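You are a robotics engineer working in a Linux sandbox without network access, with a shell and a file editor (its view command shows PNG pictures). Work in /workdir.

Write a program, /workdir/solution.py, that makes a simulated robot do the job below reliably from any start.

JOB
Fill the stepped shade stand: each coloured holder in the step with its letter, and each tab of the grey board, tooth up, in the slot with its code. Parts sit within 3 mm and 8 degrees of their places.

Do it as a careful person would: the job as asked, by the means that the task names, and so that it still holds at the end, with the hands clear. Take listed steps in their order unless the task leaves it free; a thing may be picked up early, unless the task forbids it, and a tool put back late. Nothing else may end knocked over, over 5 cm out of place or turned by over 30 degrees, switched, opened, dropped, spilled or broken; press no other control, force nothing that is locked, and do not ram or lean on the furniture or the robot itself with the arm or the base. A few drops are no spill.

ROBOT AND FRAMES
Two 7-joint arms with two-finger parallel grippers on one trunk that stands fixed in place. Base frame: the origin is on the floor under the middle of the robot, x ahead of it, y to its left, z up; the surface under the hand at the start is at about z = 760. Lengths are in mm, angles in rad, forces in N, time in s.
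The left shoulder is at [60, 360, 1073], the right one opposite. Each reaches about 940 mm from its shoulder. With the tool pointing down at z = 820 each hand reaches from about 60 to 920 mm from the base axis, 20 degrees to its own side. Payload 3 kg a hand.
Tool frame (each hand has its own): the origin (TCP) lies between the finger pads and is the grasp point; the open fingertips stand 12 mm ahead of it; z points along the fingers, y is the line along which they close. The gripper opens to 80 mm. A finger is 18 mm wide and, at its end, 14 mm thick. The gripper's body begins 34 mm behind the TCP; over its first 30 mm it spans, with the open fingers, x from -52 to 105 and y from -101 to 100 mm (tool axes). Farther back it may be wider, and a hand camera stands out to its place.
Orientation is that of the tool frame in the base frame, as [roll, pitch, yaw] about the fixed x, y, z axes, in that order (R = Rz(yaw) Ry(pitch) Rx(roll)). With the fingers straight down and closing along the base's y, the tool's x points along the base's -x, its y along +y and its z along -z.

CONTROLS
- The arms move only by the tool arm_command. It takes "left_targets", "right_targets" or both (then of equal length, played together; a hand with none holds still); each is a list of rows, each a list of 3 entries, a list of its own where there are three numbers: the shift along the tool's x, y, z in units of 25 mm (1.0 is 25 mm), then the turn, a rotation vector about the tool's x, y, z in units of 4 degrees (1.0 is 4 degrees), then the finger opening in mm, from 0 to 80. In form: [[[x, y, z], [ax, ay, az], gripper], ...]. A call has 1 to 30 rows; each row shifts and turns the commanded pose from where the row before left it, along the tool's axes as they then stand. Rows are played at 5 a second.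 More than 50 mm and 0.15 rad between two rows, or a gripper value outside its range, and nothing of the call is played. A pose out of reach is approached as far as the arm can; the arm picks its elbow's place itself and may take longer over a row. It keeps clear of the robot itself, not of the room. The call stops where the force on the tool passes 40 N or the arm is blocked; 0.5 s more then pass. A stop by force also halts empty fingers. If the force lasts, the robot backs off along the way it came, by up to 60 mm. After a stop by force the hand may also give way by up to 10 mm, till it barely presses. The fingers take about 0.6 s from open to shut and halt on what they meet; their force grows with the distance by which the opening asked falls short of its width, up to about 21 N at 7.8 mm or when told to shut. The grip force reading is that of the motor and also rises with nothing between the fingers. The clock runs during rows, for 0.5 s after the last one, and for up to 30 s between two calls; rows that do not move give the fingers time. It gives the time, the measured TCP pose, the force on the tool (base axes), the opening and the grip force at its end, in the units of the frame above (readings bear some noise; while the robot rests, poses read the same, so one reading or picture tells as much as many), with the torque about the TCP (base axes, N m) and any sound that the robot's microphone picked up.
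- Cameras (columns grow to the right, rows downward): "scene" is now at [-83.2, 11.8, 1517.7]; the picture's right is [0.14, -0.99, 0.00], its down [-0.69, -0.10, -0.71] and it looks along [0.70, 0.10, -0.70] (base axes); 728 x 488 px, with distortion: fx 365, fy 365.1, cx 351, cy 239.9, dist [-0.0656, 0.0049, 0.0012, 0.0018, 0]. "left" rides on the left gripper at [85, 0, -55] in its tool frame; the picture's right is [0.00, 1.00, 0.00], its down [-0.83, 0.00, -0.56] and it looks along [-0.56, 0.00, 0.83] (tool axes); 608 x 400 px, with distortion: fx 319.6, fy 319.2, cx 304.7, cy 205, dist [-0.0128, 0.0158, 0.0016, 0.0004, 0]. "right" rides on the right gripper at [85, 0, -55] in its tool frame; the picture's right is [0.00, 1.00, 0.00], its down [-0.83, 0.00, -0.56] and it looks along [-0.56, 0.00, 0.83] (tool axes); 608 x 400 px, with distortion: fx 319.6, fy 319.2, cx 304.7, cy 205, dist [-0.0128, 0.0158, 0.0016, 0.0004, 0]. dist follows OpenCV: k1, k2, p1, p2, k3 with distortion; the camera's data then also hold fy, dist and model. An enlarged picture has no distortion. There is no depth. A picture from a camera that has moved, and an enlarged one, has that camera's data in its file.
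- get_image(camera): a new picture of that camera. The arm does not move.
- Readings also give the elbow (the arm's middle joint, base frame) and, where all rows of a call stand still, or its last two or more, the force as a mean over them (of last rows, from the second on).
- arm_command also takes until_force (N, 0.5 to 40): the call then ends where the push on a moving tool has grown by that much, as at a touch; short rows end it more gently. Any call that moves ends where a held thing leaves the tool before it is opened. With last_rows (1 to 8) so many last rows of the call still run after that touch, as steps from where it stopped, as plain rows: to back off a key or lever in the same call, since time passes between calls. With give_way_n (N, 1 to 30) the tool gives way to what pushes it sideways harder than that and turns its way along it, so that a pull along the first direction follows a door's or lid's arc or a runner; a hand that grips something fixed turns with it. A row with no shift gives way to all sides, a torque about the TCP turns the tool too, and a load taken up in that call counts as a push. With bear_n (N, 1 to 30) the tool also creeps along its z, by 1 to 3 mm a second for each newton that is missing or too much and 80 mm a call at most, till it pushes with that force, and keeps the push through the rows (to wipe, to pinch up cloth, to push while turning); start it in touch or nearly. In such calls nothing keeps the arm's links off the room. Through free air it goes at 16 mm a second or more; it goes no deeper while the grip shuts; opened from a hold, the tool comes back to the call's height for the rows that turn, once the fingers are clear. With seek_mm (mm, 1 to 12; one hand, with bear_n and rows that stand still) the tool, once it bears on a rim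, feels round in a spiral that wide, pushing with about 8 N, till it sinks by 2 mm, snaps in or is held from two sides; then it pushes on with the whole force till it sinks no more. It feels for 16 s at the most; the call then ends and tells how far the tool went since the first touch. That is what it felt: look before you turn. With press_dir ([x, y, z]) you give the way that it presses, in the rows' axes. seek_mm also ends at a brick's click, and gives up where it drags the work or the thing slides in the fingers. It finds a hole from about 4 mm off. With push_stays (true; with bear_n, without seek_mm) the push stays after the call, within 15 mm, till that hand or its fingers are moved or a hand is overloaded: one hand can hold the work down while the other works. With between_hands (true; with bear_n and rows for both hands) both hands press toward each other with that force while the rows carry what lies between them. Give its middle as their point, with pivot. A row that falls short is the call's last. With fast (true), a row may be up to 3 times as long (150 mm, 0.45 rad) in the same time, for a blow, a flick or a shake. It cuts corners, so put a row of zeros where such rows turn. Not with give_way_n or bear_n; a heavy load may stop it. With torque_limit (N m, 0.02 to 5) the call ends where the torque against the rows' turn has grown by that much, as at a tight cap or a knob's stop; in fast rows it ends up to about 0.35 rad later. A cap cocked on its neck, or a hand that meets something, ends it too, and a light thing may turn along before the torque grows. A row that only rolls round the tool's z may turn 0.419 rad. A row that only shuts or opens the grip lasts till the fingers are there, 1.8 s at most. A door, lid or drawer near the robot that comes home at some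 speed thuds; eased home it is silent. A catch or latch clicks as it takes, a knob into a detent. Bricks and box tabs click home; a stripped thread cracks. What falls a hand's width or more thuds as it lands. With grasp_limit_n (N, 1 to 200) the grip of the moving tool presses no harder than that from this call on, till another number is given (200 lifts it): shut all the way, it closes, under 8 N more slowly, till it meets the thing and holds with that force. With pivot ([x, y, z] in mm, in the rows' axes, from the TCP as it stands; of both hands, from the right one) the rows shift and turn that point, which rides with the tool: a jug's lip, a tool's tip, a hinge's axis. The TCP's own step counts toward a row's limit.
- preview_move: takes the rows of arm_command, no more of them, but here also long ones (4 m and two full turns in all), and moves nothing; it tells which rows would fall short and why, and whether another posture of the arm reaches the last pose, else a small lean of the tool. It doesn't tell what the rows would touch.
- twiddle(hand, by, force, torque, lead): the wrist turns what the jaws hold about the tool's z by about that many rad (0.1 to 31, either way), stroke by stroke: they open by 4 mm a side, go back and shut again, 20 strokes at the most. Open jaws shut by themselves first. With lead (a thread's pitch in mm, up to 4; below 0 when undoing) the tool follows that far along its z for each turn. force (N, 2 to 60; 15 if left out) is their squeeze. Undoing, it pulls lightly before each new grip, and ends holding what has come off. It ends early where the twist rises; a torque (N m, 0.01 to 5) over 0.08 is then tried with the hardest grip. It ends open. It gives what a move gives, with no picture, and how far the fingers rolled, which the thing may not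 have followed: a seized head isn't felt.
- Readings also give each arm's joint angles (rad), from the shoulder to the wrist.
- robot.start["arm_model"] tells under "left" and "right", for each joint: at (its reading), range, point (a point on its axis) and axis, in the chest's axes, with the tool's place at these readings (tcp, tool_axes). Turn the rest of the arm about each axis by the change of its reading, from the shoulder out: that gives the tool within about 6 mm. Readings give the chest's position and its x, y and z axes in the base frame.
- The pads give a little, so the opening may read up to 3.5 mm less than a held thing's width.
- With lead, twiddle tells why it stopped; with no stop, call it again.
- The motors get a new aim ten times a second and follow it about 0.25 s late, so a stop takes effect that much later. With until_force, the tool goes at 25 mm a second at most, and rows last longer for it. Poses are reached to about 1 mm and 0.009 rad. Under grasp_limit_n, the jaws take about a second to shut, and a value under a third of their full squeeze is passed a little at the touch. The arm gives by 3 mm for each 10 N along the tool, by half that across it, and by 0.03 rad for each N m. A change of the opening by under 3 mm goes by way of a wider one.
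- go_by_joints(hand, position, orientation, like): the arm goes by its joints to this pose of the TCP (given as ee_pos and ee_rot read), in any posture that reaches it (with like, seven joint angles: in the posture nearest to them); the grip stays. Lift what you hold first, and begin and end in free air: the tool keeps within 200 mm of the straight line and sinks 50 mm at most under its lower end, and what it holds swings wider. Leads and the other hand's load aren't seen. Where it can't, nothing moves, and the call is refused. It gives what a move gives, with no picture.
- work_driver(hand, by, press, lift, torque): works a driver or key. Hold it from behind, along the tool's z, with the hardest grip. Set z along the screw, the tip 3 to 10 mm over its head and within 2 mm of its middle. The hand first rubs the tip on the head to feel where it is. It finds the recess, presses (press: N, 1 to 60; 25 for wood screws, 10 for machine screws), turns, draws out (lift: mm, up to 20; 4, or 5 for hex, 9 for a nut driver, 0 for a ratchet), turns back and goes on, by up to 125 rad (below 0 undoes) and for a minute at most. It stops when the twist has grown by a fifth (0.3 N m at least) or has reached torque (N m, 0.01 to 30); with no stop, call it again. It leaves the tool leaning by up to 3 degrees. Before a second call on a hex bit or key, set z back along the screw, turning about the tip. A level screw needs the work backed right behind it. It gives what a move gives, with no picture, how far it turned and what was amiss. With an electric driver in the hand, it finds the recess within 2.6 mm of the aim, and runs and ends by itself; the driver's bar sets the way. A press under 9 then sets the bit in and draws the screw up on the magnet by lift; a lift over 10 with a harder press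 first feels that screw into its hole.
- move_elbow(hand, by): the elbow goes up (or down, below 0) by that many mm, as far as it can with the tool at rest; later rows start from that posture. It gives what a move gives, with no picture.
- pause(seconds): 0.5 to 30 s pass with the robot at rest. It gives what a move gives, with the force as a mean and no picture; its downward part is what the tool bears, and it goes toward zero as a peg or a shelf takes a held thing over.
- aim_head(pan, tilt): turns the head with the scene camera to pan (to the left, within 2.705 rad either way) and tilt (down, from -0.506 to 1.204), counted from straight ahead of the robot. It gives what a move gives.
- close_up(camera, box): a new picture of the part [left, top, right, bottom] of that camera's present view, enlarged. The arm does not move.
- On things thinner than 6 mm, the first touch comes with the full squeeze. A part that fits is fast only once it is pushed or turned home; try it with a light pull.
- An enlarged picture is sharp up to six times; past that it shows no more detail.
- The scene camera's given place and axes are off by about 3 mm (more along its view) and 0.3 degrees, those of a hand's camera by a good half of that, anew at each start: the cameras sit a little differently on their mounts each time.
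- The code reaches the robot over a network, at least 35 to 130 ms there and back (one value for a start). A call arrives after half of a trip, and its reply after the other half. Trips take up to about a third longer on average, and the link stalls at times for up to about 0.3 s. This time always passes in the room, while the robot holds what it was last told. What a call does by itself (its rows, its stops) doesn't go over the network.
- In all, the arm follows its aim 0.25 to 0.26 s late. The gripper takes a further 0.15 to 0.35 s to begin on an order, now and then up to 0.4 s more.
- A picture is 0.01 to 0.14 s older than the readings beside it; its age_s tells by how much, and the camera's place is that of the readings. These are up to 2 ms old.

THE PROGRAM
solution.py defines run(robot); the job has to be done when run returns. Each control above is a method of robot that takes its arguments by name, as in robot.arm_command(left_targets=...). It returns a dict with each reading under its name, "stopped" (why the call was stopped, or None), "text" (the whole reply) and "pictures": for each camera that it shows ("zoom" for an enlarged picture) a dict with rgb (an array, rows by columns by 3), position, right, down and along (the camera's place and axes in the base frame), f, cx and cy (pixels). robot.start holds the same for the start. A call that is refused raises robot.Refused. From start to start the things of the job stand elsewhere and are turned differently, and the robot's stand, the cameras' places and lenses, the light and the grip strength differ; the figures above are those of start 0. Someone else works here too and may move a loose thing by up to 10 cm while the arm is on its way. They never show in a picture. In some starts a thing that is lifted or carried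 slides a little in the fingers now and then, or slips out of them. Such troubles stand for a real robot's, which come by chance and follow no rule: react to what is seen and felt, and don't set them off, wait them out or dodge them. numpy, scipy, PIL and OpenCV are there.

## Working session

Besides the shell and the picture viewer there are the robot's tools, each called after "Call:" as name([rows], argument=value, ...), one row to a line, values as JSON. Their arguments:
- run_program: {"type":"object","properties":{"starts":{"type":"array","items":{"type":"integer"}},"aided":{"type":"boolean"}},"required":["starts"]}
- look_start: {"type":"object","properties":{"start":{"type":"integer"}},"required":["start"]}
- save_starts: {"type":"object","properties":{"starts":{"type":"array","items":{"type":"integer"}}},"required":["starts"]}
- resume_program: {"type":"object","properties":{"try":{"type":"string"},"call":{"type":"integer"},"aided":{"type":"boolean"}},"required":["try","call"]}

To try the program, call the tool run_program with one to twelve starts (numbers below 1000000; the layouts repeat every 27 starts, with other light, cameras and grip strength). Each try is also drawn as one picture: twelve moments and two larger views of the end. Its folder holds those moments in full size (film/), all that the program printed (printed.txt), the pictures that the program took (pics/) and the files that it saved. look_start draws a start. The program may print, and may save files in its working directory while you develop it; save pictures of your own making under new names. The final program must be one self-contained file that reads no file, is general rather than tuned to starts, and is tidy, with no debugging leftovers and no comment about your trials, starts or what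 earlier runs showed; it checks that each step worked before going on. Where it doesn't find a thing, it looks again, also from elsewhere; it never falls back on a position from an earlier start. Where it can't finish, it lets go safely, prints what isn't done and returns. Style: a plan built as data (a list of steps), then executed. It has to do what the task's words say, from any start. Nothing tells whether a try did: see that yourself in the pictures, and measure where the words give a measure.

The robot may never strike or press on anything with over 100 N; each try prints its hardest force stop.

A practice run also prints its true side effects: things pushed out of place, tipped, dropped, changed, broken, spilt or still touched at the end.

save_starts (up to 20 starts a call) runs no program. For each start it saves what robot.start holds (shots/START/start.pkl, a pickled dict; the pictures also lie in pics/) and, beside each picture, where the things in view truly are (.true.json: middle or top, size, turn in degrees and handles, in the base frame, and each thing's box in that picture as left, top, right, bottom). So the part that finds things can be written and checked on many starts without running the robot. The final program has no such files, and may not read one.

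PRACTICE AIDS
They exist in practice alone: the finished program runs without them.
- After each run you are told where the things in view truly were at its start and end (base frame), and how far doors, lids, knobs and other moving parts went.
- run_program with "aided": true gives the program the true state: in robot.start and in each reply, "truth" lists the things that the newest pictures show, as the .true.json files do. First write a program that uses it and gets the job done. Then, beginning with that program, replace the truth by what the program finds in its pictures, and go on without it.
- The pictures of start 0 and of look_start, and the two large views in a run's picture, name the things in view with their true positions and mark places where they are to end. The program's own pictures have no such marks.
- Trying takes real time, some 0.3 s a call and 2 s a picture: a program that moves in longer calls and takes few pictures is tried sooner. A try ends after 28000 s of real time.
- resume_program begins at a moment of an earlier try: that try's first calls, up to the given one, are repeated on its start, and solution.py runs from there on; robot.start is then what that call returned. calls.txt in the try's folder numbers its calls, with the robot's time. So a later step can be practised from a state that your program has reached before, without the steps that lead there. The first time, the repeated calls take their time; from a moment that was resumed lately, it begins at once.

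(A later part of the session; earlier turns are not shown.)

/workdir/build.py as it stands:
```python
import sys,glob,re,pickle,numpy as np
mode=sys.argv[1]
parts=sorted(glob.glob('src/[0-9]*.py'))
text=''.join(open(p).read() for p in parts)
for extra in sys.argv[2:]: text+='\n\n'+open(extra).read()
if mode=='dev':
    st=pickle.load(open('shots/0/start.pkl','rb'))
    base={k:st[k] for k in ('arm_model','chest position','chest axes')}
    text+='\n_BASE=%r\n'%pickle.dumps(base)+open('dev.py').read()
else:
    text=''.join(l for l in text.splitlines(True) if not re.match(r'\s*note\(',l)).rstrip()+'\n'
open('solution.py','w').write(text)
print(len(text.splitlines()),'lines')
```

```bash
cd /workdir && sed -n 1,440p src/6_job.py
```

```text
# ---------------------------------------------------------------------------- what is where

OPEN_SPOTS = [(-70, 0), (-52, -135), (-52, 135)]


class Desk:
    """What is known of the desk and the things on it."""

    def __init__(self):
        self.board, self.stand = Thing("the board", BOARD), Thing("the stand", STAND)
        self.holders = {letter: Holder(letter) for letter in LETTERS}
        self.tabs = {code: Tab(code) for code in CODES}
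        self.parts = [*self.holders.values(), *self.tabs.values()]
        self.sockets = [Berth(self.board, shift(x, y), SOCKET_DEPTH) for x, y in SOCKETS]
        self.homes = {}
        for (letter, digit), tab in self.tabs.items():
            floor = shift(SLOT_X, SLOT_Y[digit], HOLDER_HEIGHT - SLOT_DEPTH)
            self.homes[tab] = Berth(self.holders[letter], floor, SLOT_DEPTH)
        self.chart = self.grounds = None
        self.scans = []

    def on_board(self, points):
        return place(self.board.frame, points)

    def place_of(self, frame):
        """The berth for a part that just lies at a frame."""
        return Berth(self.board, inv(self.board.frame) @ frame, 0.0)

    def solids(self, *without):
        return [(thing.frame, thing.shape.boxes) for thing in [self.board, self.stand, *self.parts]
                if thing.frame is not None and thing not in without]

    def terrain(self, without=None, lean=False):
        return Terrain(self.chart, self.grounds[lean], self.board.frame, self.solids(without))

    def draw_map(self):
        """Works out from the scans how high the clutter beside and behind the board stands."""
        points = np.vstack([place(view.frame, cloud) for view, cloud in self.scans])
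        ranges = np.concatenate([norm(cloud, axis=1) for _, cloud in self.scans])
        x, y, _ = place(inv(self.board.frame), points).T
        around = (x > -BOARD_HALF[0]) & ((x > BOARD_HALF[0]) | (abs(y) > BOARD_HALF[1]))
        around &= points[:, 2] > DESK_Z + LOWEST
        chart = Chart(self.chart.xy.mean((0, 1)), 399, 621, 3.0)
        maps = clutter_heights(clutter_edges(chart, points[around], ranges[around]))
        self.grounds = [np.float32(DESK_Z + chart.value(heights, self.chart.xy, 0)) for heights in maps]
        note("map", np.save("heights.npy", maps))

    def at_home(self, part):
        return part.berth is not None and part.berth is self.homes[part]

    def waiting_tabs(self, letters=LETTERS):
        return [tab for code, tab in self.tabs.items() if code[0] in letters and not self.at_home(tab)]

    def free_sockets(self):
        return [socket for socket in self.sockets if all(tab.berth is not socket for tab in self.parts)]

    def note_place(self, part, frame):
        """Notes where a part has been seen, and what it sits in there."""
        part.frame, part.berth = frame, None
        for berth in [self.homes[part]] + (self.free_sockets() if isinstance(part, Tab) else []):
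            if berth.carrier.frame is not None and np.less(part.offset_from(berth.frame), part.tolerance).all():
                part.frame, part.berth = berth.frame, berth
        if isinstance(part, Tab) and part.berth:
            part.sighting = None

    def relocate(self, thing, motion):
        """Notes that a thing has moved; the parts that sit in it have gone along."""
        thing.frame = motion @ thing.frame
        for part in self.parts:
            if part.berth and part.berth.carrier is thing:
                self.relocate(part, motion)

    @contextlib.contextmanager
    def supposing(self, berths):
        """Within the block, the given parts sit in the given berths."""
        actual = {part: (part.frame, part.berth) for part in berths}
        try:
            for part, berth in berths.items():
                part.frame, part.berth = berth.frame, berth
            yield
        finally:
            for part in berths:
                part.frame, part.berth = actual[part]

    def open_spots(self, part, rests):
        """Free places on the front of the board, for the part turned in each of the given ways."""
        terrain, spots = self.terrain(part), []
        for (x, y), yaw, rest in itertools.product(OPEN_SPOTS, range(0, 360, 45), rests):
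            turned = turn("z", yaw) @ rest @ shift(*-part.shape.centre)
            frame = shift(x, y, -place(turned, part.shape.corners)[:, 2].min()) @ turned
            points = place(frame, part.shape.skin)
            if terrain.room(self.on_board(points), 6) > -1 and points[:, 0].min() > -BOARD_HALF[0] - 4:
                spots.append(Berth(self.board, frame, 0.0))
        return spots

    def stops_for(self, part):
        """Free places where the part can be put down, to be taken up again in another way."""
        if isinstance(part, Tab):
            return self.free_sockets() + self.open_spots(part, [part.attitude()] * bool(part.lies()))
        return self.open_spots(part, [turn("x", pitch) for pitch in (0, 90, -90)])


# ---------------------------------------------------------------------------- moving and looking

SEARCH_OFFSETS = [(-50, 0, 185), (30, 95, 165), (30, -95, 165), (-115, 0, 155), (105, 0, 160)]
SEARCH_SPOTS = [(x, y, 14) for x in (-95, 10, 115) for y in spread(216, 108)]
TAB_SUSPECTED, TAB_FOUND = 0.42, 0.56  # support for a lost tab, before and after closer looks


class Lookout(Desk):
    """The robot at the desk: it moves one arm at a time through free air, and looks at things."""

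    def __init__(self, robot):
        super().__init__()
        self.robot = robot
        self.arms = [Arm(robot, side) for side in SIDES]
        self.scene_lens = Lens(robot.start["pictures"]["scene"])
        self.scene_camera = camera_frame(robot.start["pictures"]["scene"])
        self.busy_arm = self.held = self.grip = None

    @staticmethod
    def parking_place(arm):
        side = SIDES[arm.side]
        return shift(385, 450 * side, 940) @ turn("z", -45 * side) @ DOWN

    def travel(self, arm, goal, opening=None):
        """Takes an arm through free air to the goal; the other arm makes way first."""
        if self.busy_arm not in (None, arm):
            self.park()
        self.busy_arm = arm
        arm.raise_elbow()
        opening = arm.width if opening is None else opening
        carried = np.vstack([both_fingers(FINGER_SKIN, width) for width in (arm.width, opening)])
        if self.held:
            carried = np.vstack([carried, place(inv(self.grip.frame), self.held.shape.skin)])
        terrain = self.terrain(self.held)
        routes = [terrain.route(arm.model, [arm.aim, goal], carried)]
        for x, y in [(-60, 60)] if self.held else [(-190, 140), (-60, 60)]:
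            if min(cost for _, cost in routes) > 90:
                hub = self.on_board((x, y * SIDES[arm.side], 0))
                hub[2] = max(DESK_Z + 130, min(arm.aim[2, 3], goal[2, 3]))
                turning = [shift(*hub - frame[:3, 3]) @ frame for frame in (arm.aim, goal)]
                routes.append(terrain.route(arm.model, [arm.aim, *turning, goal], carried))
                note("detour", np.array([cost for _, cost in routes]))
        if not self.held:
            arm.opening = opening
        arm.move(min(routes, key=lambda route: route[1] + 2 * len(route[0]))[0], wait=1)
        if self.held:
            self.held.frame = arm.pose @ inv(self.grip.frame)

    def park(self):
        if self.busy_arm:
            self.travel(self.busy_arm, self.parking_place(self.busy_arm))
            self.busy_arm = None

    def overview(self, points=None):
        """A picture from the head, enlarged around the points if any are given."""
        self.park()
        box = self.scene_lens.box_around(self.scene_camera, points)
        picture = ask(self.robot, "close_up", camera="scene", box=box)["pictures"]["zoom"]
        return View(picture, self.scene_lens, camera_frame(picture))

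    def desk_overview(self):
        return self.overview(self.on_board(corners_of(block(200, 400, 0, 200, 50))))

    def watch(self, target, offsets, points=None, arms=None, yaw=-45, subject=None):
        """A picture of the target from a hand's camera, taken from about one of the offsets."""
        terrain = self.terrain(subject)
        choices = []
        for arm, offset in itertools.product([self.busy_arm] if self.held else arms or self.arms, offsets):
            offset = self.board.frame[:3, :3] @ offset
            cost, tool = terrain.viewpoint(arm.model, target, offset, yaw * SIDES[arm.side])
            choices.append((cost + 3 * (arm is not self.busy_arm), arm, tool))
        cost, arm, tool = min(choices, key=lambda choice: choice[0])
        if tool is None:
            raise Trouble("no hand can get to look there")
        note("watch", arm.side, target, cost, tool[:3, 3], heading(tool[:, 1]) - 90, np.degrees(np.arccos(-tool[2, 2])))
        self.travel(arm, tool, opening=80.0)
        return arm.look(points)

    def watch_from(self, arm, look, points=None):
        target, eye = np.multiply(look[:2], (1, SIDES[arm.side], 1))
        return self.watch(self.on_board(target), [eye - target], points, [arm], look[2])

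    def side_views(self, view, step, points=None):
        """Two more pictures like the one just taken, each from a step aside; fewer if there is no room."""
        arm, terrain, views = self.busy_arm, self.terrain(), []
        middle = arm.aim
        for axis in view.frame[:3, :2].T:
            tools = np.array([shift(*way * step * axis) @ middle for way in (1, -1)])
            costs = terrain.strain(arm.model, tools, (80, 80), spare=4) - tools[:, 2, 3] / step
            if np.isfinite(costs).any():
                arm.move([tools[costs.argmin()]], wait=1)
                views.append(arm.look(points))
        return views

    def for_seeing(self, thing, view):
        """The view, told which other things may hide the thing."""
        view = copy.copy(view)
        view.solids = view.solids + self.solids(thing)
        return view

    def check_carrier(self, thing, view, far=False):
        """Brings the board, or the stand with its holders, up to date; tells if the view shows it."""
        shape, view = thing.shape, copy.copy(view)
        seated = [holder for holder in self.holders.values() if thing is self.stand and self.at_home(holder)]
        for holder in seated:
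            shape = shape.joined(HOLDER, holder.berth.local[:3, 3])
        view.solids = view.solids + self.solids(thing, *seated)
        fit = find_level(shape, thing.frame, view) if far else refit_level(shape, thing.frame, view, 4.5)
        note("carrier", thing, fit.support, thing.middle(fit.frame) - thing.middle(), heading((inv(thing.frame) @ fit.frame)[:, 0]))
        if fit.support > 0.55:
            self.relocate(thing if thing is self.board else self.stand, fit.frame @ inv(thing.frame))
        return fit.support > 0.55 or (fit.support > 0.42 and thing.offset_from(fit.frame)[0] < 1)

    def search_carriers(self):
        """Finds the board and the stand anew; each look goes a little past them, for a held part."""
        missing = [self.stand, self.board]
        for past in ((0, 110, 0), (0, -110, 0), (-100, 0, 0), (100, 0, 0)):
            view = self.watch(self.stand.middle() + past, [(-90, 0, 260)], yaw=0)
            missing = [thing for thing in missing if not self.check_carrier(thing, view, far=True)]
            if not missing:
                return
        raise Trouble(f"{missing[0]} is nowhere to be seen")

    def sight(self, part, frame, offsets):
        """The part's fit near a frame, from a close look there."""
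        view = self.watch(part.middle(frame), offsets, part.surroundings(frame), subject=part)
        if isinstance(part, Holder) and self.at_home(part):
            self.check_carrier(self.stand, view)
            frame = part.frame
        part.sighting = self.for_seeing(part, view)
        fit = part.refit(frame, part.sighting)
        note("inspect", part, fit.support, part.middle(fit.frame) - part.middle(frame), np.degrees(rotation_of(inv(frame) @ fit.frame)))
        return fit

    def inspect(self, part):
        """Has a close look at a part where it is thought to be, and finds it anew if it is not there."""
        if part.frame is not None:
            fit = self.sight(part, part.frame, part.viewing_offsets())
            if part.berth and part.berth.depth and not part.agrees_with(fit):
                self.search_carriers()
                fit = self.sight(part, part.frame, part.viewing_offsets())
            if fit.support > part.least_support:
                return self.note_place(part, fit.frame)
        part.berth = None
        frame = self.search_holder(part) if isinstance(part, Holder) else self.search_tab(part)
        if frame is None:
            part.frame = None
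            part.mishaps += VAIN_SEARCH
            raise Trouble(f"{part} is nowhere to be seen")
        self.note_place(part, frame)

    def search_views(self):
        """Ever new sets of pictures of the desk, first from the head and then from the hands."""
        if all(self.holders[letter].berth is None for letter in LETTERS):
            yield [view for view, _ in self.scans]
        yield [self.desk_overview()]
        for arm in self.arms:
            yield [self.watch_from(arm, look) for look in SURVEY[1:]]

    def resting_guesses(self, view, x, y, yaw):
        """Where a holder may rest that a view shows at (x, y), taken to lie on the desk."""
        guesses = [(x, y, DESK_Z + 3, yaw)]
        for _, z in STEPS:
            ground = self.stand.frame[2, 3] + z + 3
            spot = view.eye + ((x, y, DESK_Z + 18) - view.eye) * (1 - (ground - DESK_Z) / (view.eye[2] - DESK_Z - 18))
            if norm((spot - self.stand.middle())[:2]) < 85:
                guesses.append((*spot[:2], ground, yaw))
        return guesses

    def glances(self, looks, reach):
        """For each of the (spot, offset) looks that a hand can take, the spot and a picture of it."""
        for spot, offset in looks:
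            try:
                view = self.watch(spot, [offset], spot + corners_of(block(reach, reach, 0, 0)))
            except Trouble:
                continue
            yield spot, view

    def search_holder(self, holder):
        """The holder's frame, or None. It is looked for where it was, then wherever its colour shows."""
        chart = Chart(self.on_board((50, 0, 0)), 220, 460, 3.0)
        hints = [] if holder.frame is None else [(1, *holder.middle()[:2], heading(holder.frame[:, 0]))]
        spotted = (guess for views in self.search_views() for guess in guess_holder(holder.code, views, chart))
        for _, x, y, yaw in itertools.islice(itertools.chain(hints, spotted), 6):
            spot, best = np.array([x, y, DESK_Z + 18]), Fit(None, holder.least_support)
            note("guess", holder, spot)
            for _, view in self.glances(((spot, offset) for offset in SEARCH_OFFSETS[:3]), 80):
                closer = guess_holder(holder.code, [view], Chart(spot, 130, 130, 3.0))
                if not closer:
                    break
                view = self.for_seeing(holder, view)
                guesses = self.resting_guesses(view, *closer[0][1:]) + [(x, y, DESK_Z + 3, yaw)]
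                fit = fit_holder(holder.code, guesses, view)
                note("search", holder, fit.support, holder.middle(fit.frame), np.degrees(rotation_of(fit.frame)))
                if fit.support > best.support:
                    best, holder.sighting = fit, view
                if best.support > 0.75:
                    break
                spot[:2] = closer[0][1:3]
            if best.frame is not None:
                return best.frame
        return None

    def best_tab_fit(self, tab, looks, reach, enough):
        """The tab's best fit from the looks, which are only taken until a fit has enough support."""
        best = Fit(None, 0.0)
        for spot, view in self.glances(looks, reach):
            finder = LabelFinder(tab.code, view, spot)
            guess = finder.guess()
            note("label", tab, guess.support, spot)
            others = guess.support > 0.72 and self.side_views(view, 45.0, tab.surroundings(guess.frame, margin=20))
            fit = fit_tab(finder, guess.frame, others) if others else best
            if fit.support > best.support:
                best, tab.sighting = fit, self.for_seeing(tab, view)
                note("tab found", reach, len(others), fit.support, tab.middle(fit.frame), fit.frame[2, :3])
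            if best.support > enough:
                break
        return best

    def looks_along(self, way, first):
        """Looks at the spots of a way, then at the desk farther and farther off; first picks their sides."""
        offsets = np.roll(SEARCH_OFFSETS, -first, axis=0)
        spots = sorted(self.on_board(SEARCH_SPOTS), key=lambda spot: norm(spot - way.mean(0)))
        for group, chosen in [(way, [0, 1, 3])] + [(group, [2, 4]) for group in batches(spots, 6)]:
            for offset, spot in itertools.product(offsets[chosen], group):
                yield spot, offset

    def search_tab(self, tab):
        """The tab's frame, or None. It is looked for in the berths under its last way, then all about."""
        start, end = tab.trail
        way = np.linspace(tab.middle(end if tab.frame is None else tab.frame), tab.middle(start), 3)
        way[:, 2] = DESK_Z + 20
        for berth in [self.homes[tab], *self.free_sockets()]:
            if berth.carrier.frame is not None and norm(way[:, :2] - berth.frame[:2, 3], axis=1).min() < 20:
                fit = self.sight(tab, berth.frame, FROM_FRONT_OR_BACK)
                if fit.support > tab.least_support:
                    return fit.frame
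        looks = self.looks_along(way, tab.mishaps)
        while (fit := self.best_tab_fit(tab, looks, 65, TAB_SUSPECTED)).support > TAB_SUSPECTED:
            if fit.support < tab.least_support:
                closer = [(tab.middle(fit.frame), offset) for offset in np.multiply(SEARCH_OFFSETS, 0.85)]
                fit = self.best_tab_fit(tab, closer, 40, tab.least_support)
            if fit.support > TAB_FOUND:
                return resting_tab(fit.frame, (DESK_Z, self.board.frame[2, 3]))
        return None


# ---------------------------------------------------------------------------- handling

HOVER = 45.0

# Where a part is tried, one after another, relative to where its berth is seen; None is a fresh look.
NUDGES = [(0, 0), (0, 0), (0, 0), (-1, 0), (1, 0), (0, 1.5), (0, -1.5),
          None, (0, 0), (0, 3), (0, -3), (-2, 0), (2, 0)]

Leg = namedtuple("Leg", "arm grip berth")


class Handler(Lookout):
    """Takes parts up and puts them down."""

    def legs_to(self, part, goal, lean=False, spare=0):
        """The cheapest series of legs that takes the part to the berth; empty if there is none.

        spare is how much more room than usual the hand is to have where it first takes the part.
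        """
        terrain = self.terrain(part, lean)
        frames, _, taking, leaving, dislike, _ = map(np.array, zip(*part.grips))
        dislike = dislike + np.random.default_rng(part.mishaps).random(len(frames)) * min(part.mishaps, 3)
        dislike = 6 + np.concatenate([dislike + 0.5 * (arm is not self.busy_arm) for arm in self.arms])

        def strains(frame, openings, more=0):
            return np.concatenate([terrain.strain(arm.model, frame @ frames, openings, more) for arm in self.arms])

        berths = [goal]
        departures = [strains(part.levelled(), taking, spare) + dislike]
        arrivals = [strains(raised(goal.frame, DROP), leaving)]
        if np.isinf(departures[0]).all() or np.isinf(arrivals[0]).all():
            return []
        if np.isinf(departures[0] + arrivals[0]).all():
            berths = self.stops_for(part) + berths
            at_stops = [strains(stop.frame, taking) for stop in berths[:-1]]
            departures, arrivals = departures + [strain + dislike for strain in at_stops], at_stops + arrivals
        costs = np.array(departures)[:, None] + np.array(arrivals)[None]
        chain = cheapest_chain(np.pad(costs.min(2), ((0, 1), (1, 0)), constant_values=np.inf))
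        choices = [divmod(costs[a, b - 1].argmin(), len(frames)) for a, b in zip(chain, chain[1:])]
        return [Leg(self.arms[arm], part.grips[grip], berths[b - 1]) for (arm, grip), b in zip(choices, chain[1:])]

    def makeshift_grip(self, part):
        """The arm and grip that best fit the little room round a lying part, if any does."""
        terrain, spine = self.terrain(part, lean=True), part.spine()
        in_spine, random = inv(spine) @ part.levelled(), np.random.default_rng(part.mishaps)
        straight, skin = np.array([1, 0, 1, 0, 1, 0]), part.shape.skin[::5]

        def cost(choices, arm, flip):
            tools, openings = part.makeshift_tools(choices.T, flip)
            swung = spine @ tools @ inv(part.makeshift_tools(choices.T * straight, flip)[0]) @ in_spine
            return (terrain.crowding(arm.model, spine @ tools, openings) + part.dislikes @ abs(choices)
                    + terrain.bumping(place(part.levelled(), skin), place_all(swung, skin))
                    + TOUCHING * np.maximum(0, np.ceil(openings - 80)))

        def search(arm, end, flip, share_aside=1.0):
            bounds = np.array([sorted((0, end)), np.multiply(part.leeway[1], share_aside), *part.leeway[2:]])
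            best = differential_evolution(cost, bounds, (arm, flip), maxiter=24, popsize=16, seed=random,
                                          polish=False, vectorized=True, updating="deferred")
            note("makeshift", part, arm.side, flip, best.fun, best.x)
            return best.fun, best.x, (arm, end, flip)

        def best_of(results, count):
            return sorted(results, key=lambda result: result[0])[:count]

        found = best_of([search(*way) for way in itertools.product(self.arms, part.leeway[0], (-90, 90))], 3)
        if found[0][0] > 10:
            found += [search(*way, share_aside) for _, _, way in found for share_aside in (0.1, 0.4)]
        (least, choice, (arm, _, flip)), = best_of(found, 1)
        if least >= TOUCHING:
            return None, None
        (tool, held), (taking, _) = part.makeshift_tools(choice * [np.ones(6), straight], flip)
        return arm, Grip(inv(in_spine) @ held, part.breadth(), taking, part.breadth() + 16, least, inv(held) @ tool)

    def makeshift_legs(self, part, goal):
        """Legs that first take a part out of a tight spot and lay it down in the open."""
        arm, grip = self.makeshift_grip(part)
        spots = self.open_spots(part, [part.attitude()])
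        if arm and spots:
            tools = np.array([raised(spot.frame, 3) @ grip.frame for spot in spots])
            strains = self.terrain(part).strain(arm.model, tools, [grip.leaving] * len(spots))
            for k in strains.argsort()[:np.isfinite(strains).sum()]:
                with self.supposing({part: spots[k]}):
                    onward = self.legs_to(part, goal)
                if onward:
                    return [Leg(arm, grip, spots[k])] + onward
        return []

    def make_room(self, part):
        """Moves the nearest tab that can be moved to a socket farther from the part; tells if one was."""
        def distance(place_or_tab):
            return norm((place_or_tab.frame[:3, 3] - part.middle())[:2])
```

```bash
cd /workdir && sed -n 441,860p src/6_job.py
```

```text
        for tab in sorted((tab for tab in self.waiting_tabs() if tab.berth), key=distance):
            for socket in sorted(self.free_sockets(), key=distance, reverse=True):
                if distance(tab) < min(130, distance(socket) - 30):
                    legs = self.legs_to(tab, socket)
                    if len(legs) == 1:
                        self.carry(tab, legs[0])
                        return True
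        return False

    def slides(self, part, goal):
        """Motions along the desk, long ones first, after which a hand could take the part to the goal."""
        terrain, spine = self.terrain(part, lean=True), part.spine()
        skin = place(part.frame, part.shape.skin)
        for distance, end in itertools.product((60, 30), (1, -1)):
            tip = skin[end * place(inv(spine), skin)[:, 1] > part.grippable - 4]
            ways = [shift(*turn("z", heading(end * spine[:, 1]) + veer)[:3, 0] * distance) for veer in (0, -9, 9)]
            slide = min(ways, key=lambda way: terrain.bumping(tip, place(way, tip)))
            if terrain.room(place(slide, tip), 1) > -8:
                with self.supposing({part: self.place_of(slide @ part.frame)}):
                    helpful = self.legs_to(part, goal) or self.makeshift_legs(part, goal)
                if helpful:
                    yield slide

    def drag_tools(self, part, slide):
        """Ways (cost, arm, tool frame) to set the closed fingertips on a part for the slide."""
        terrain, spine = self.terrain(part, lean=True), part.spine()
        top = place(part.frame, part.shape.corners)[:, 2].max()
        ahead = shift(*spine[:2, 3], top) @ turn("z", heading(spine[:, 1] * (spine[:3, 1] @ slide[:3, 3])))
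        for arm, share in itertools.product(self.arms, (0, 0.4, 0.8)):
            for tools in batches(ahead @ shift(share * part.grippable) @ np.array(list(presses())), 54):
                stages = [raised(blend(np.eye(4), slide, done) @ tools, -4) for done in (0, 0.33, 0.67, 1)]
                costs = sum(terrain.crowding(arm.model, stage, np.zeros(len(stage))) for stage in stages)
                yield costs.min() + share, arm, tools[costs.argmin()]

    def drag_out(self, part, goal):
        """Draws a part out of a tight spot under the closed fingertips; tells if there was a way to."""
        for slide in self.slides(part, goal):
            cost, arm, tool = min(self.drag_tools(part, slide), key=lambda way: way[0])
            note("drag", part, cost, arm.side, tool[:3, 3], tool[:3, 2], heading(tool[:, 1]), slide[:3, 3])
            if cost < TOUCHING:
                self.travel(arm, raised(tool, HOVER), 0.0)
                if arm.play([raised(tool, -8)], pace=5, until_force=2):
                    arm.bear_down([arm.aim] * 5 + [slide @ arm.aim], 4, pace=4)
                    note("dragged", arm.pose[:3, 3], arm.force)
                    part.frame = slide @ part.frame
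                arm.move([raised(arm.aim, HOVER)])
                self.inspect(part)
                return True
        return False

    def holds(self, arm):
        skew = gap(np.eye(4), self.grip.slack)[1]
        return -0.5 - 0.3 * min(self.grip.width, 10) < arm.width - self.grip.width < 1.5 + skew / 3

    def check_hold(self, arm):
        if not self.holds(arm):
            raise Trouble(f"{self.held} is not properly between the fingers")

    def confirm(self, part, view):
        """Whether the view from over a part shows it where it was; its frame is made more exact."""
        if isinstance(part, Tab) and part.berth:
            in_place = self.check_carrier(part.berth.carrier, view)
            if not in_place:
                self.search_carriers()
            return in_place
        view = self.for_seeing(part, view)
        fit = part.refit(part.frame, view, reach=3)
        note("hover", part, fit.support, part.middle(fit.frame) - part.middle(), np.degrees(rotation_of(inv(part.frame) @ fit.frame)))
        if fit.support < 0.4 or np.greater(part.offset_from(fit.frame), (5, 9)).any():
            return False
        part.frame = fit_shape(part.shape, fit.frame, [view, part.sighting], part.loose_doubt).frame
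        note("both", part, part.middle(), np.degrees(rotation_of(part.frame)))
        return True

    @staticmethod
    def reach_down(arm, tool, to_ground):
        """Lowers the open fingers to the tool frame, or on to the ground just under it."""
        near = raised(tool, 2.0 * to_ground)
        arm.move([arm.aim_for(near)], pace=5, until_force=5)
        if gap(arm.pose, near)[0] > 4 or arm.force[2] > 4:
            raise Trouble("something is in the way of the fingers")
        arm.settle(near, within=1.0)
        if to_ground:
            arm.play([raised(arm.aim, -4.5)], pace=0.7, until_force=2)
            note("ground", (arm.pose - tool)[:3, 3], arm.force)

    def way_up(self, arm):
        """Frames that lift the held part, and draw it out from under anything that overhangs it."""
        terrain, load = self.terrain(self.held, lean=True), place(inv(self.grip.frame), self.held.shape.skin)
        best, fewest = None, np.inf
        for x, y, yaw in sorted(itertools.product(spread(42, 6), repeat=3), key=norm):
            aside = shift(x, y) @ about(arm.aim[:3, 3], turn("z", yaw)) @ arm.aim
            touches = (terrain.over(place(raised(aside, HOVER), load), 4) < 0).sum()
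            if touches < 0.7 * fewest:
                way = np.array([raised(blend(arm.aim, aside, share), height)
                                for height, share in ((4, 0), (9, 0), (18, 0.2), (30, 0.7), (HOVER, 1))])
                if best is None or terrain.crowding(arm.model, way[2:], [arm.width] * 3).max() < TOUCHING:
                    best, fewest = way, touches
                    note("way up", x, y, yaw, touches)
            if fewest == 0:
                break
        return best

    def pick(self, arm, part, grip):
        """Takes the part up; tells whether it was still there."""
        over = raised(part.levelled() @ grip.frame @ grip.slack, HOVER)
        self.travel(arm, over, grip.taking)
        arm.settle(over, within=2.5)
        if not self.confirm(part, arm.look(part.surroundings(margin=15))):
            return False
        tool = part.levelled() @ grip.frame @ grip.slack
        self.reach_down(arm, tool, to_ground=isinstance(part, Tab) and part.lies())
        if any(gap(np.eye(4), grip.slack)):
            arm.shut_slowly()
        else:
            arm.set_fingers(0.0)
        x, _, z = place(inv(tool), arm.pose[:3, 3])
        self.held, self.grip, part.berth = part, grip._replace(frame=grip.frame @ shift(x, 0, z)), None
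        note("gripped", part, arm.width, x, z, arm.force)
        self.check_hold(arm)
        arm.move(self.way_up(arm))
        self.check_hold(arm)
        return True

    def line_up(self, arm, berth):
        """Goes over the berth and sees how the part sits in the fingers; tells if the berth is there."""
        part = self.held
        self.travel(arm, raised(berth.frame @ self.grip.frame, berth.depth + 12 if berth.depth else 22))
        self.check_hold(arm)
        below = part.surroundings(raised(part.frame, -30), margin=30 * (berth in self.sockets))
        view = arm.look(np.vstack([part.surroundings(), below]))
        fit = part.refit_held(self.grip, self.for_seeing(part, view))
        note("held", part, arm.width, fit.support, part.middle(fit.frame) - part.middle(), np.degrees(rotation_of(inv(part.frame) @ fit.frame)))
        if fit.support > 0.5:
            part.frame = fit.frame
            self.grip = self.grip._replace(frame=inv(fit.frame) @ arm.pose)
        in_view = berth.depth and view.steepness(berth.frame[:3, 3]) > 0.4
        return not in_view or self.check_carrier(berth.carrier, view)

    def enter(self, arm, berth, nudge):
        """Lowers the part into the berth; tells if it went in, and lifts it off the rim if not.

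        Where the fingers have room for that, a tab has to meet the floor of its berth.
        """
        part = self.held
        goal = berth.frame @ shift(*nudge) @ self.grip.frame
        fingers = place(goal, both_fingers(FINGER_SKIN, self.grip.leaving))
        lowest = max(part.lowest if berth.depth else 1.0, 2.0 - self.terrain(part).room(fingers, 1))
        above = raised(goal, max(berth.depth, lowest) + (4.5 if berth.depth else 16))
        arm.settle(above, inv(self.grip.frame)[:3, 3])
        note("settled", float(lowest), ((arm.pose - above) @ inv(self.grip.frame))[:3, 3] + (*nudge, 0))
        stopped = arm.play([raised(arm.aim, lowest - (arm.pose - goal)[2, 3])], pace=2.5, until_force=4)
        note("entered", bool(stopped), (arm.pose @ inv(self.grip.frame) - berth.frame)[:3, 3], arm.force, arm.width)
        self.check_hold(arm)
        if not stopped and lowest <= -PAST_FLOOR:
            arm.move([above], pace=5)
            raise Trouble(f"{part} has missed its place")
        if stopped and berth.depth and (arm.pose - goal)[2, 3] > max(lowest + 1, berth.depth - part.safe_entry):
            arm.move([raised(arm.aim, 8)])
            return False
        return True

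    def put(self, arm, berth):
        part, as_taken = self.held, self.grip
        for nudge in NUDGES:
            self.grip = as_taken
            if nudge is None or not self.line_up(arm, berth):
                self.search_carriers()
            elif self.enter(arm, berth, nudge):
                self.let_go(arm)
                part.frame, part.berth = berth.frame, berth
                return
        raise Trouble(f"{part} does not go in")

    def let_go(self, arm):
        part, self.held = self.held, None
        part.frame = arm.pose @ inv(self.grip.frame)
        arm.set_fingers(max(self.grip.leaving, arm.width + 5))
        arm.move([raised(arm.aim, height) for height in (5, 12, 25, HOVER)])

    def carry(self, part, leg):
        """Takes the part along one leg; if that fails, it is put back where it came from."""
        origin = part.berth or self.place_of(part.frame)
        part.trail = origin.frame, leg.berth.frame
        note("leg", part, leg.arm.side, leg.grip.frame[:3, 3], leg.grip.frame[:3, 2], leg.grip.width, leg.berth.local[:3, 3])
        try:
            if self.pick(leg.arm, part, leg.grip):
                self.put(leg.arm, leg.berth)
        except Trouble as trouble:
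            print(f"{part}: {trouble}")
            note("TROUBLE", part, trouble)
            part.mishaps += 1
            self.back_out(leg.arm, origin)
            self.search_carriers()
        self.inspect(part)

    def back_out(self, arm, origin):
        """Frees the hand after something went wrong."""
        if self.held and self.holds(arm):
            with contextlib.suppress(Trouble):
                return self.put(arm, origin)
        if self.held:
            if arm.width > 1.5:
                arm.play([raised(arm.aim, DESK_Z + FINGER_TIP - arm.pose[2, 3])], pace=5, until_force=3)
            self.let_go(arm)
        else:
            arm.move([raised(arm.aim, HOVER)])

    def bring(self, part, berth):
        """Takes a part to a berth, in as many legs as that needs, and sees that it is there."""
        if part.frame is None:
            self.inspect(part)
        for _ in range(10):
            if part.berth is berth:
                return
            loose = part.berth is None and part.lies()
            legs = self.legs_to(part, berth) or (
                self.makeshift_legs(part, berth) if loose else self.legs_to(part, berth, lean=True))
            if legs:
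                self.carry(part, legs[0])
            elif not (loose and (self.drag_out(part, berth) or self.make_room(part))):
                part.mishaps += 1
                raise Trouble(f"no hand has room to take {part} to its place")
        if part.berth is not berth:
            raise Trouble(f"{part} does not stay in its place")


# ---------------------------------------------------------------------------- the job

UNMAPPED_HEIGHT = 240.0
HEAD_PANS, HEAD_TILT = (-0.25, 0.25), 0.8

# Looks in the board's frame, for the left arm and mirrored for the right: (target, eye, tool yaw).
SURVEY = [((0, 380, 60), (-230, 520, 330), -30), ((50, 250, 70), (-230, 250, 330), 0),
          ((80, 270, 80), (-40, 110, 340), 40), ((120, 270, 60), (120, 110, 340), 60),
          ((160, 90, 40), (130, 270, 340), -80)]
CALIBRATION = [((32, 0, 22), (150, 30, 230), -165), ((32, 0, 22), (32, 10, 260), -100),
               ((32, 0, 22), (10, 120, 230), -80), ((32, 0, 22), (-90, 0, 230), 0)]


class Job(Handler):
    """The steps that get the job done."""

    def clear_view(self):
        """Takes both arms to the side, keeping their height until they are off the desk."""
        for arm in self.arms:
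            goal = self.parking_place(arm)
            arm.move([raised(goal, max(0.0, arm.pose[2, 3] - goal[2, 3])), goal])

    def board_sightings(self):
        """Fits of the board with their views; the head turns to look again as long as more are wanted."""
        for pan in (None, *HEAD_PANS):
            if pan is not None:
                ask(self.robot, "aim_head", pan=pan, tilt=HEAD_TILT)
                self.scene_camera = camera_frame(ask(self.robot, "get_image", camera="scene")["pictures"]["scene"])
            for guess in guess_board(self.overview()):
                view = self.overview(place(guess, 1.3 * BOARD_WITH_STAND.corners))
                yield fit_board(guess, view), view

    def find_board(self):
        best = Fit(None, 0.5)
        for count, (fit, view) in enumerate(self.board_sightings(), 1):
            note("board seen", fit.support, fit.frame[:3, 3])
            if fit.support > best.support:
                best, self.scene_lens.white = fit, board_white([view], fit.frame)
            if best.support > 0.68 or (best.frame is not None and count % BOARD_GUESSES == 0):
                break
        else:
            raise Trouble("the stand is not in view")
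        self.board.frame = self.stand.frame = best.frame
        self.chart = Chart(self.on_board((60, 0, 0)), 400, 620, 1.0)
        over_desk = place(inv(best.frame), self.chart.at(DESK_Z))[..., 0] > -BOARD_HALF[0] - 30
        self.grounds = [np.float32(DESK_Z + over_desk * UNMAPPED_HEIGHT)]

    def map_desk(self):
        for arm, look in itertools.product(self.arms, SURVEY):
            view = self.watch_from(arm, look)
            others = self.side_views(view, BASELINE)
            if len(others) == 2:
                self.scans.append((view, surface_points(view, others)))
        if len(self.scans) < 2 * len(SURVEY) - 1:
            raise Trouble("the desk has not been seen well enough")
        from_afar = self.board.frame
        fit = max((refit_board(from_afar, view) for view, _ in self.scans[2::5]), key=lambda fit: fit.support)
        note("near", fit.support, (fit.frame - from_afar)[:3, 3])
        if fit.support > 0.5:
            self.board.frame = self.stand.frame = fit.frame
            self.scene_lens.seat = inv(self.scene_camera) @ fit.frame @ inv(from_afar) @ self.scene_camera
        self.draw_map()

    def calibrate_cameras(self):
        stand = self.on_board(corners_of(block(62, 120, 20, 20, 32)))
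        views = [self.watch_from(arm, look, stand) for arm in self.arms[::-1] for look in CALIBRATION]
        board = self.board.frame = self.stand.frame = calibrate(self.board.frame, views)
        for arm in self.arms:
            arm.lens.white = board_white([view for view in views if view.lens is arm.lens], board)
        letters = step_letters(views, board)
        for letter, (x, z) in zip(letters, STEPS):
            self.homes[self.holders[letter]] = Berth(self.stand, shift(x, 0, z), POCKET_DEPTH)
        note("board", board[:3, 3], heading(board[:, 0]), letters)
        self.draw_map()

    def read_tabs(self):
        frames, matches = np.array([socket.frame for socket in self.sockets]), []
        for group in np.split(frames, 2):
            points = place_all(group, corners_of(block(8, 10, 0, TAB_LENGTH))).reshape(-1, 3)
            view = self.watch(points.mean(0), [(-150, 0, 160), (150, 0, 160)], points)
            matches += [code_matches(frame, view) for frame in group]
        matches = np.array(matches)
        sockets, codes = linear_sum_assignment(-matches)
        note("codes", [CODES[k] for k in codes], matches[sockets, codes], (matches.argmax(1) == codes).all())
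        if matches[sockets, codes].min() < 0.4:
            raise Trouble("the codes of the tabs are not clear")
        for socket, code in zip(self.sockets, codes):
            self.note_place(self.tabs[CODES[code]], socket.frame)

    def find_holder(self, letter):
        self.inspect(self.holders[letter])

    def seat_holder(self, letter):
        holder = self.holders[letter]
        if not holder.given_up():
            self.bring(holder, self.homes[holder])

    def urgency(self, tab):
        """Tabs that are held by their edges go first, while there is room beside them."""
        legs = [] if tab.frame is None else self.legs_to(tab, self.homes[tab])
        if not legs:
            return (-tab.mishaps - 1,)
        first, last = legs[0], legs[-1]
        return -tab.mishaps, last.grip.width, first.grip.width, -len(legs), first.arm is self.busy_arm

    def insert_tab(self, letter):
        """Puts one more tab into the holder."""
        tabs = [tab for tab in self.waiting_tabs(letter) if not tab.given_up()]
        if tabs and self.at_home(self.holders[letter]):
            tab = max(tabs, key=self.urgency)
            self.bring(tab, self.homes[tab])

    def has_way_home(self, tab, socket):
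        """Whether the tab can be fetched from the socket once the rows before its own are full."""
        earlier = {other: self.homes[other] for other in self.waiting_tabs(LETTERS[:LETTERS.index(tab.code[0])])
                   if self.at_home(self.holders[other.code[0]])}
        with self.supposing({**earlier, tab: socket}):
            return bool(self.legs_to(tab, self.homes[tab], spare=1))

    def free_tabs(self):
        """Moves each tab that full rows would box in to a socket that stays within reach."""
        for tab in self.waiting_tabs():
            if tab.berth and self.at_home(self.holders[tab.code[0]]) and not self.has_way_home(tab, tab.berth):
                for socket in sorted(self.free_sockets(), key=lambda socket: socket.local[0, 3]):
                    if len(self.legs_to(tab, socket)) == 1 and self.has_way_home(tab, socket):
                        self.bring(tab, socket)
                        break

    def check_work(self):
        """Looks over the filled stand, and more closely at each part that is in doubt."""
        view = self.watch(self.stand.middle() + (0, 0, 40), [(-130, 0, 160)],
                          place(self.stand.frame, corners_of(block(50, 60, 10, 100, 32))))
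        if not self.check_carrier(self.stand, view):
            self.search_carriers()
        for tab in filter(self.at_home, self.tabs.values()):
            fit = tab.refit(tab.frame, self.for_seeing(tab, view))
            note("check", tab, fit.support, np.array(tab.offset_from(fit.frame)))
            if not tab.agrees_with(fit):
                self.inspect(self.holders[tab.code[0]])
                self.inspect(tab)


Step = namedtuple("Step", "title action arguments needed")

SEATING = [Step(f"seat holder {letter}", Job.seat_holder, (letter,), False) for letter in LETTERS]
FILLING = {letter: [Step(f"put a tab into holder {letter}", Job.insert_tab, (letter,), False)] * len(SLOT_Y)
           for letter in LETTERS}

# The rows are filled from the front, since a full row keeps the hand from the one before it.
# A step that is already done costs nothing, so the repeats only catch up on what is missing.
PLAN = [
    Step("clear the view", Job.clear_view, (), True),
    Step("find the stand", Job.find_board, (), True),
    Step("map the desk", Job.map_desk, (), True),
    Step("calibrate the hand cameras", Job.calibrate_cameras, (), True),
    Step("read the tabs", Job.read_tabs, (), True),
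    *[Step(f"find holder {letter}", Job.find_holder, (letter,), False) for letter in LETTERS],
    *SEATING,
    *FILLING["A"],
    *SEATING,
    Step("free the tabs that would be boxed in", Job.free_tabs, (), False),
    *FILLING["B"],
    *FILLING["C"],
    Step("check the work", Job.check_work, (), False),
    *SEATING,
    *FILLING["A"], *FILLING["B"], *FILLING["C"],
    Step("clear the hands", Job.park, (), False),
]
ATTEMPTS = 3


def attempt(job, step):
    for _ in range(ATTEMPTS):
        try:
            step.action(job, *step.arguments)
            return True
        except Trouble as trouble:
            print(f"{step.title}: {trouble}")
            note("TROUBLE", step.title, trouble)
    return False


def run(robot):
    job = Job(robot)
    for step in PLAN:
        note("STEP", step.title)
        if not attempt(job, step) and step.needed:
            break
    undone = [part.name for part in job.parts if not job.at_home(part)]
    print("Not in place: " + ", ".join(undone) if undone else "All holders and tabs are in their places.")
```

```bash
cd /workdir && python3 build.py final && python3 -m py_compile solution.py && grep -n "note(\|open(\|truth\|np.save\|pickle" solution.py | head; awk 'length>120' solution.py | wc -l; python3 -m pyflakes solution.py 2>&1 | head; df -h /workdir | tail -1
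```

```text
2353 lines
0
python3.13: No module named pyflakes
/dev/vda        252G  7.8G   74G  10% /
```

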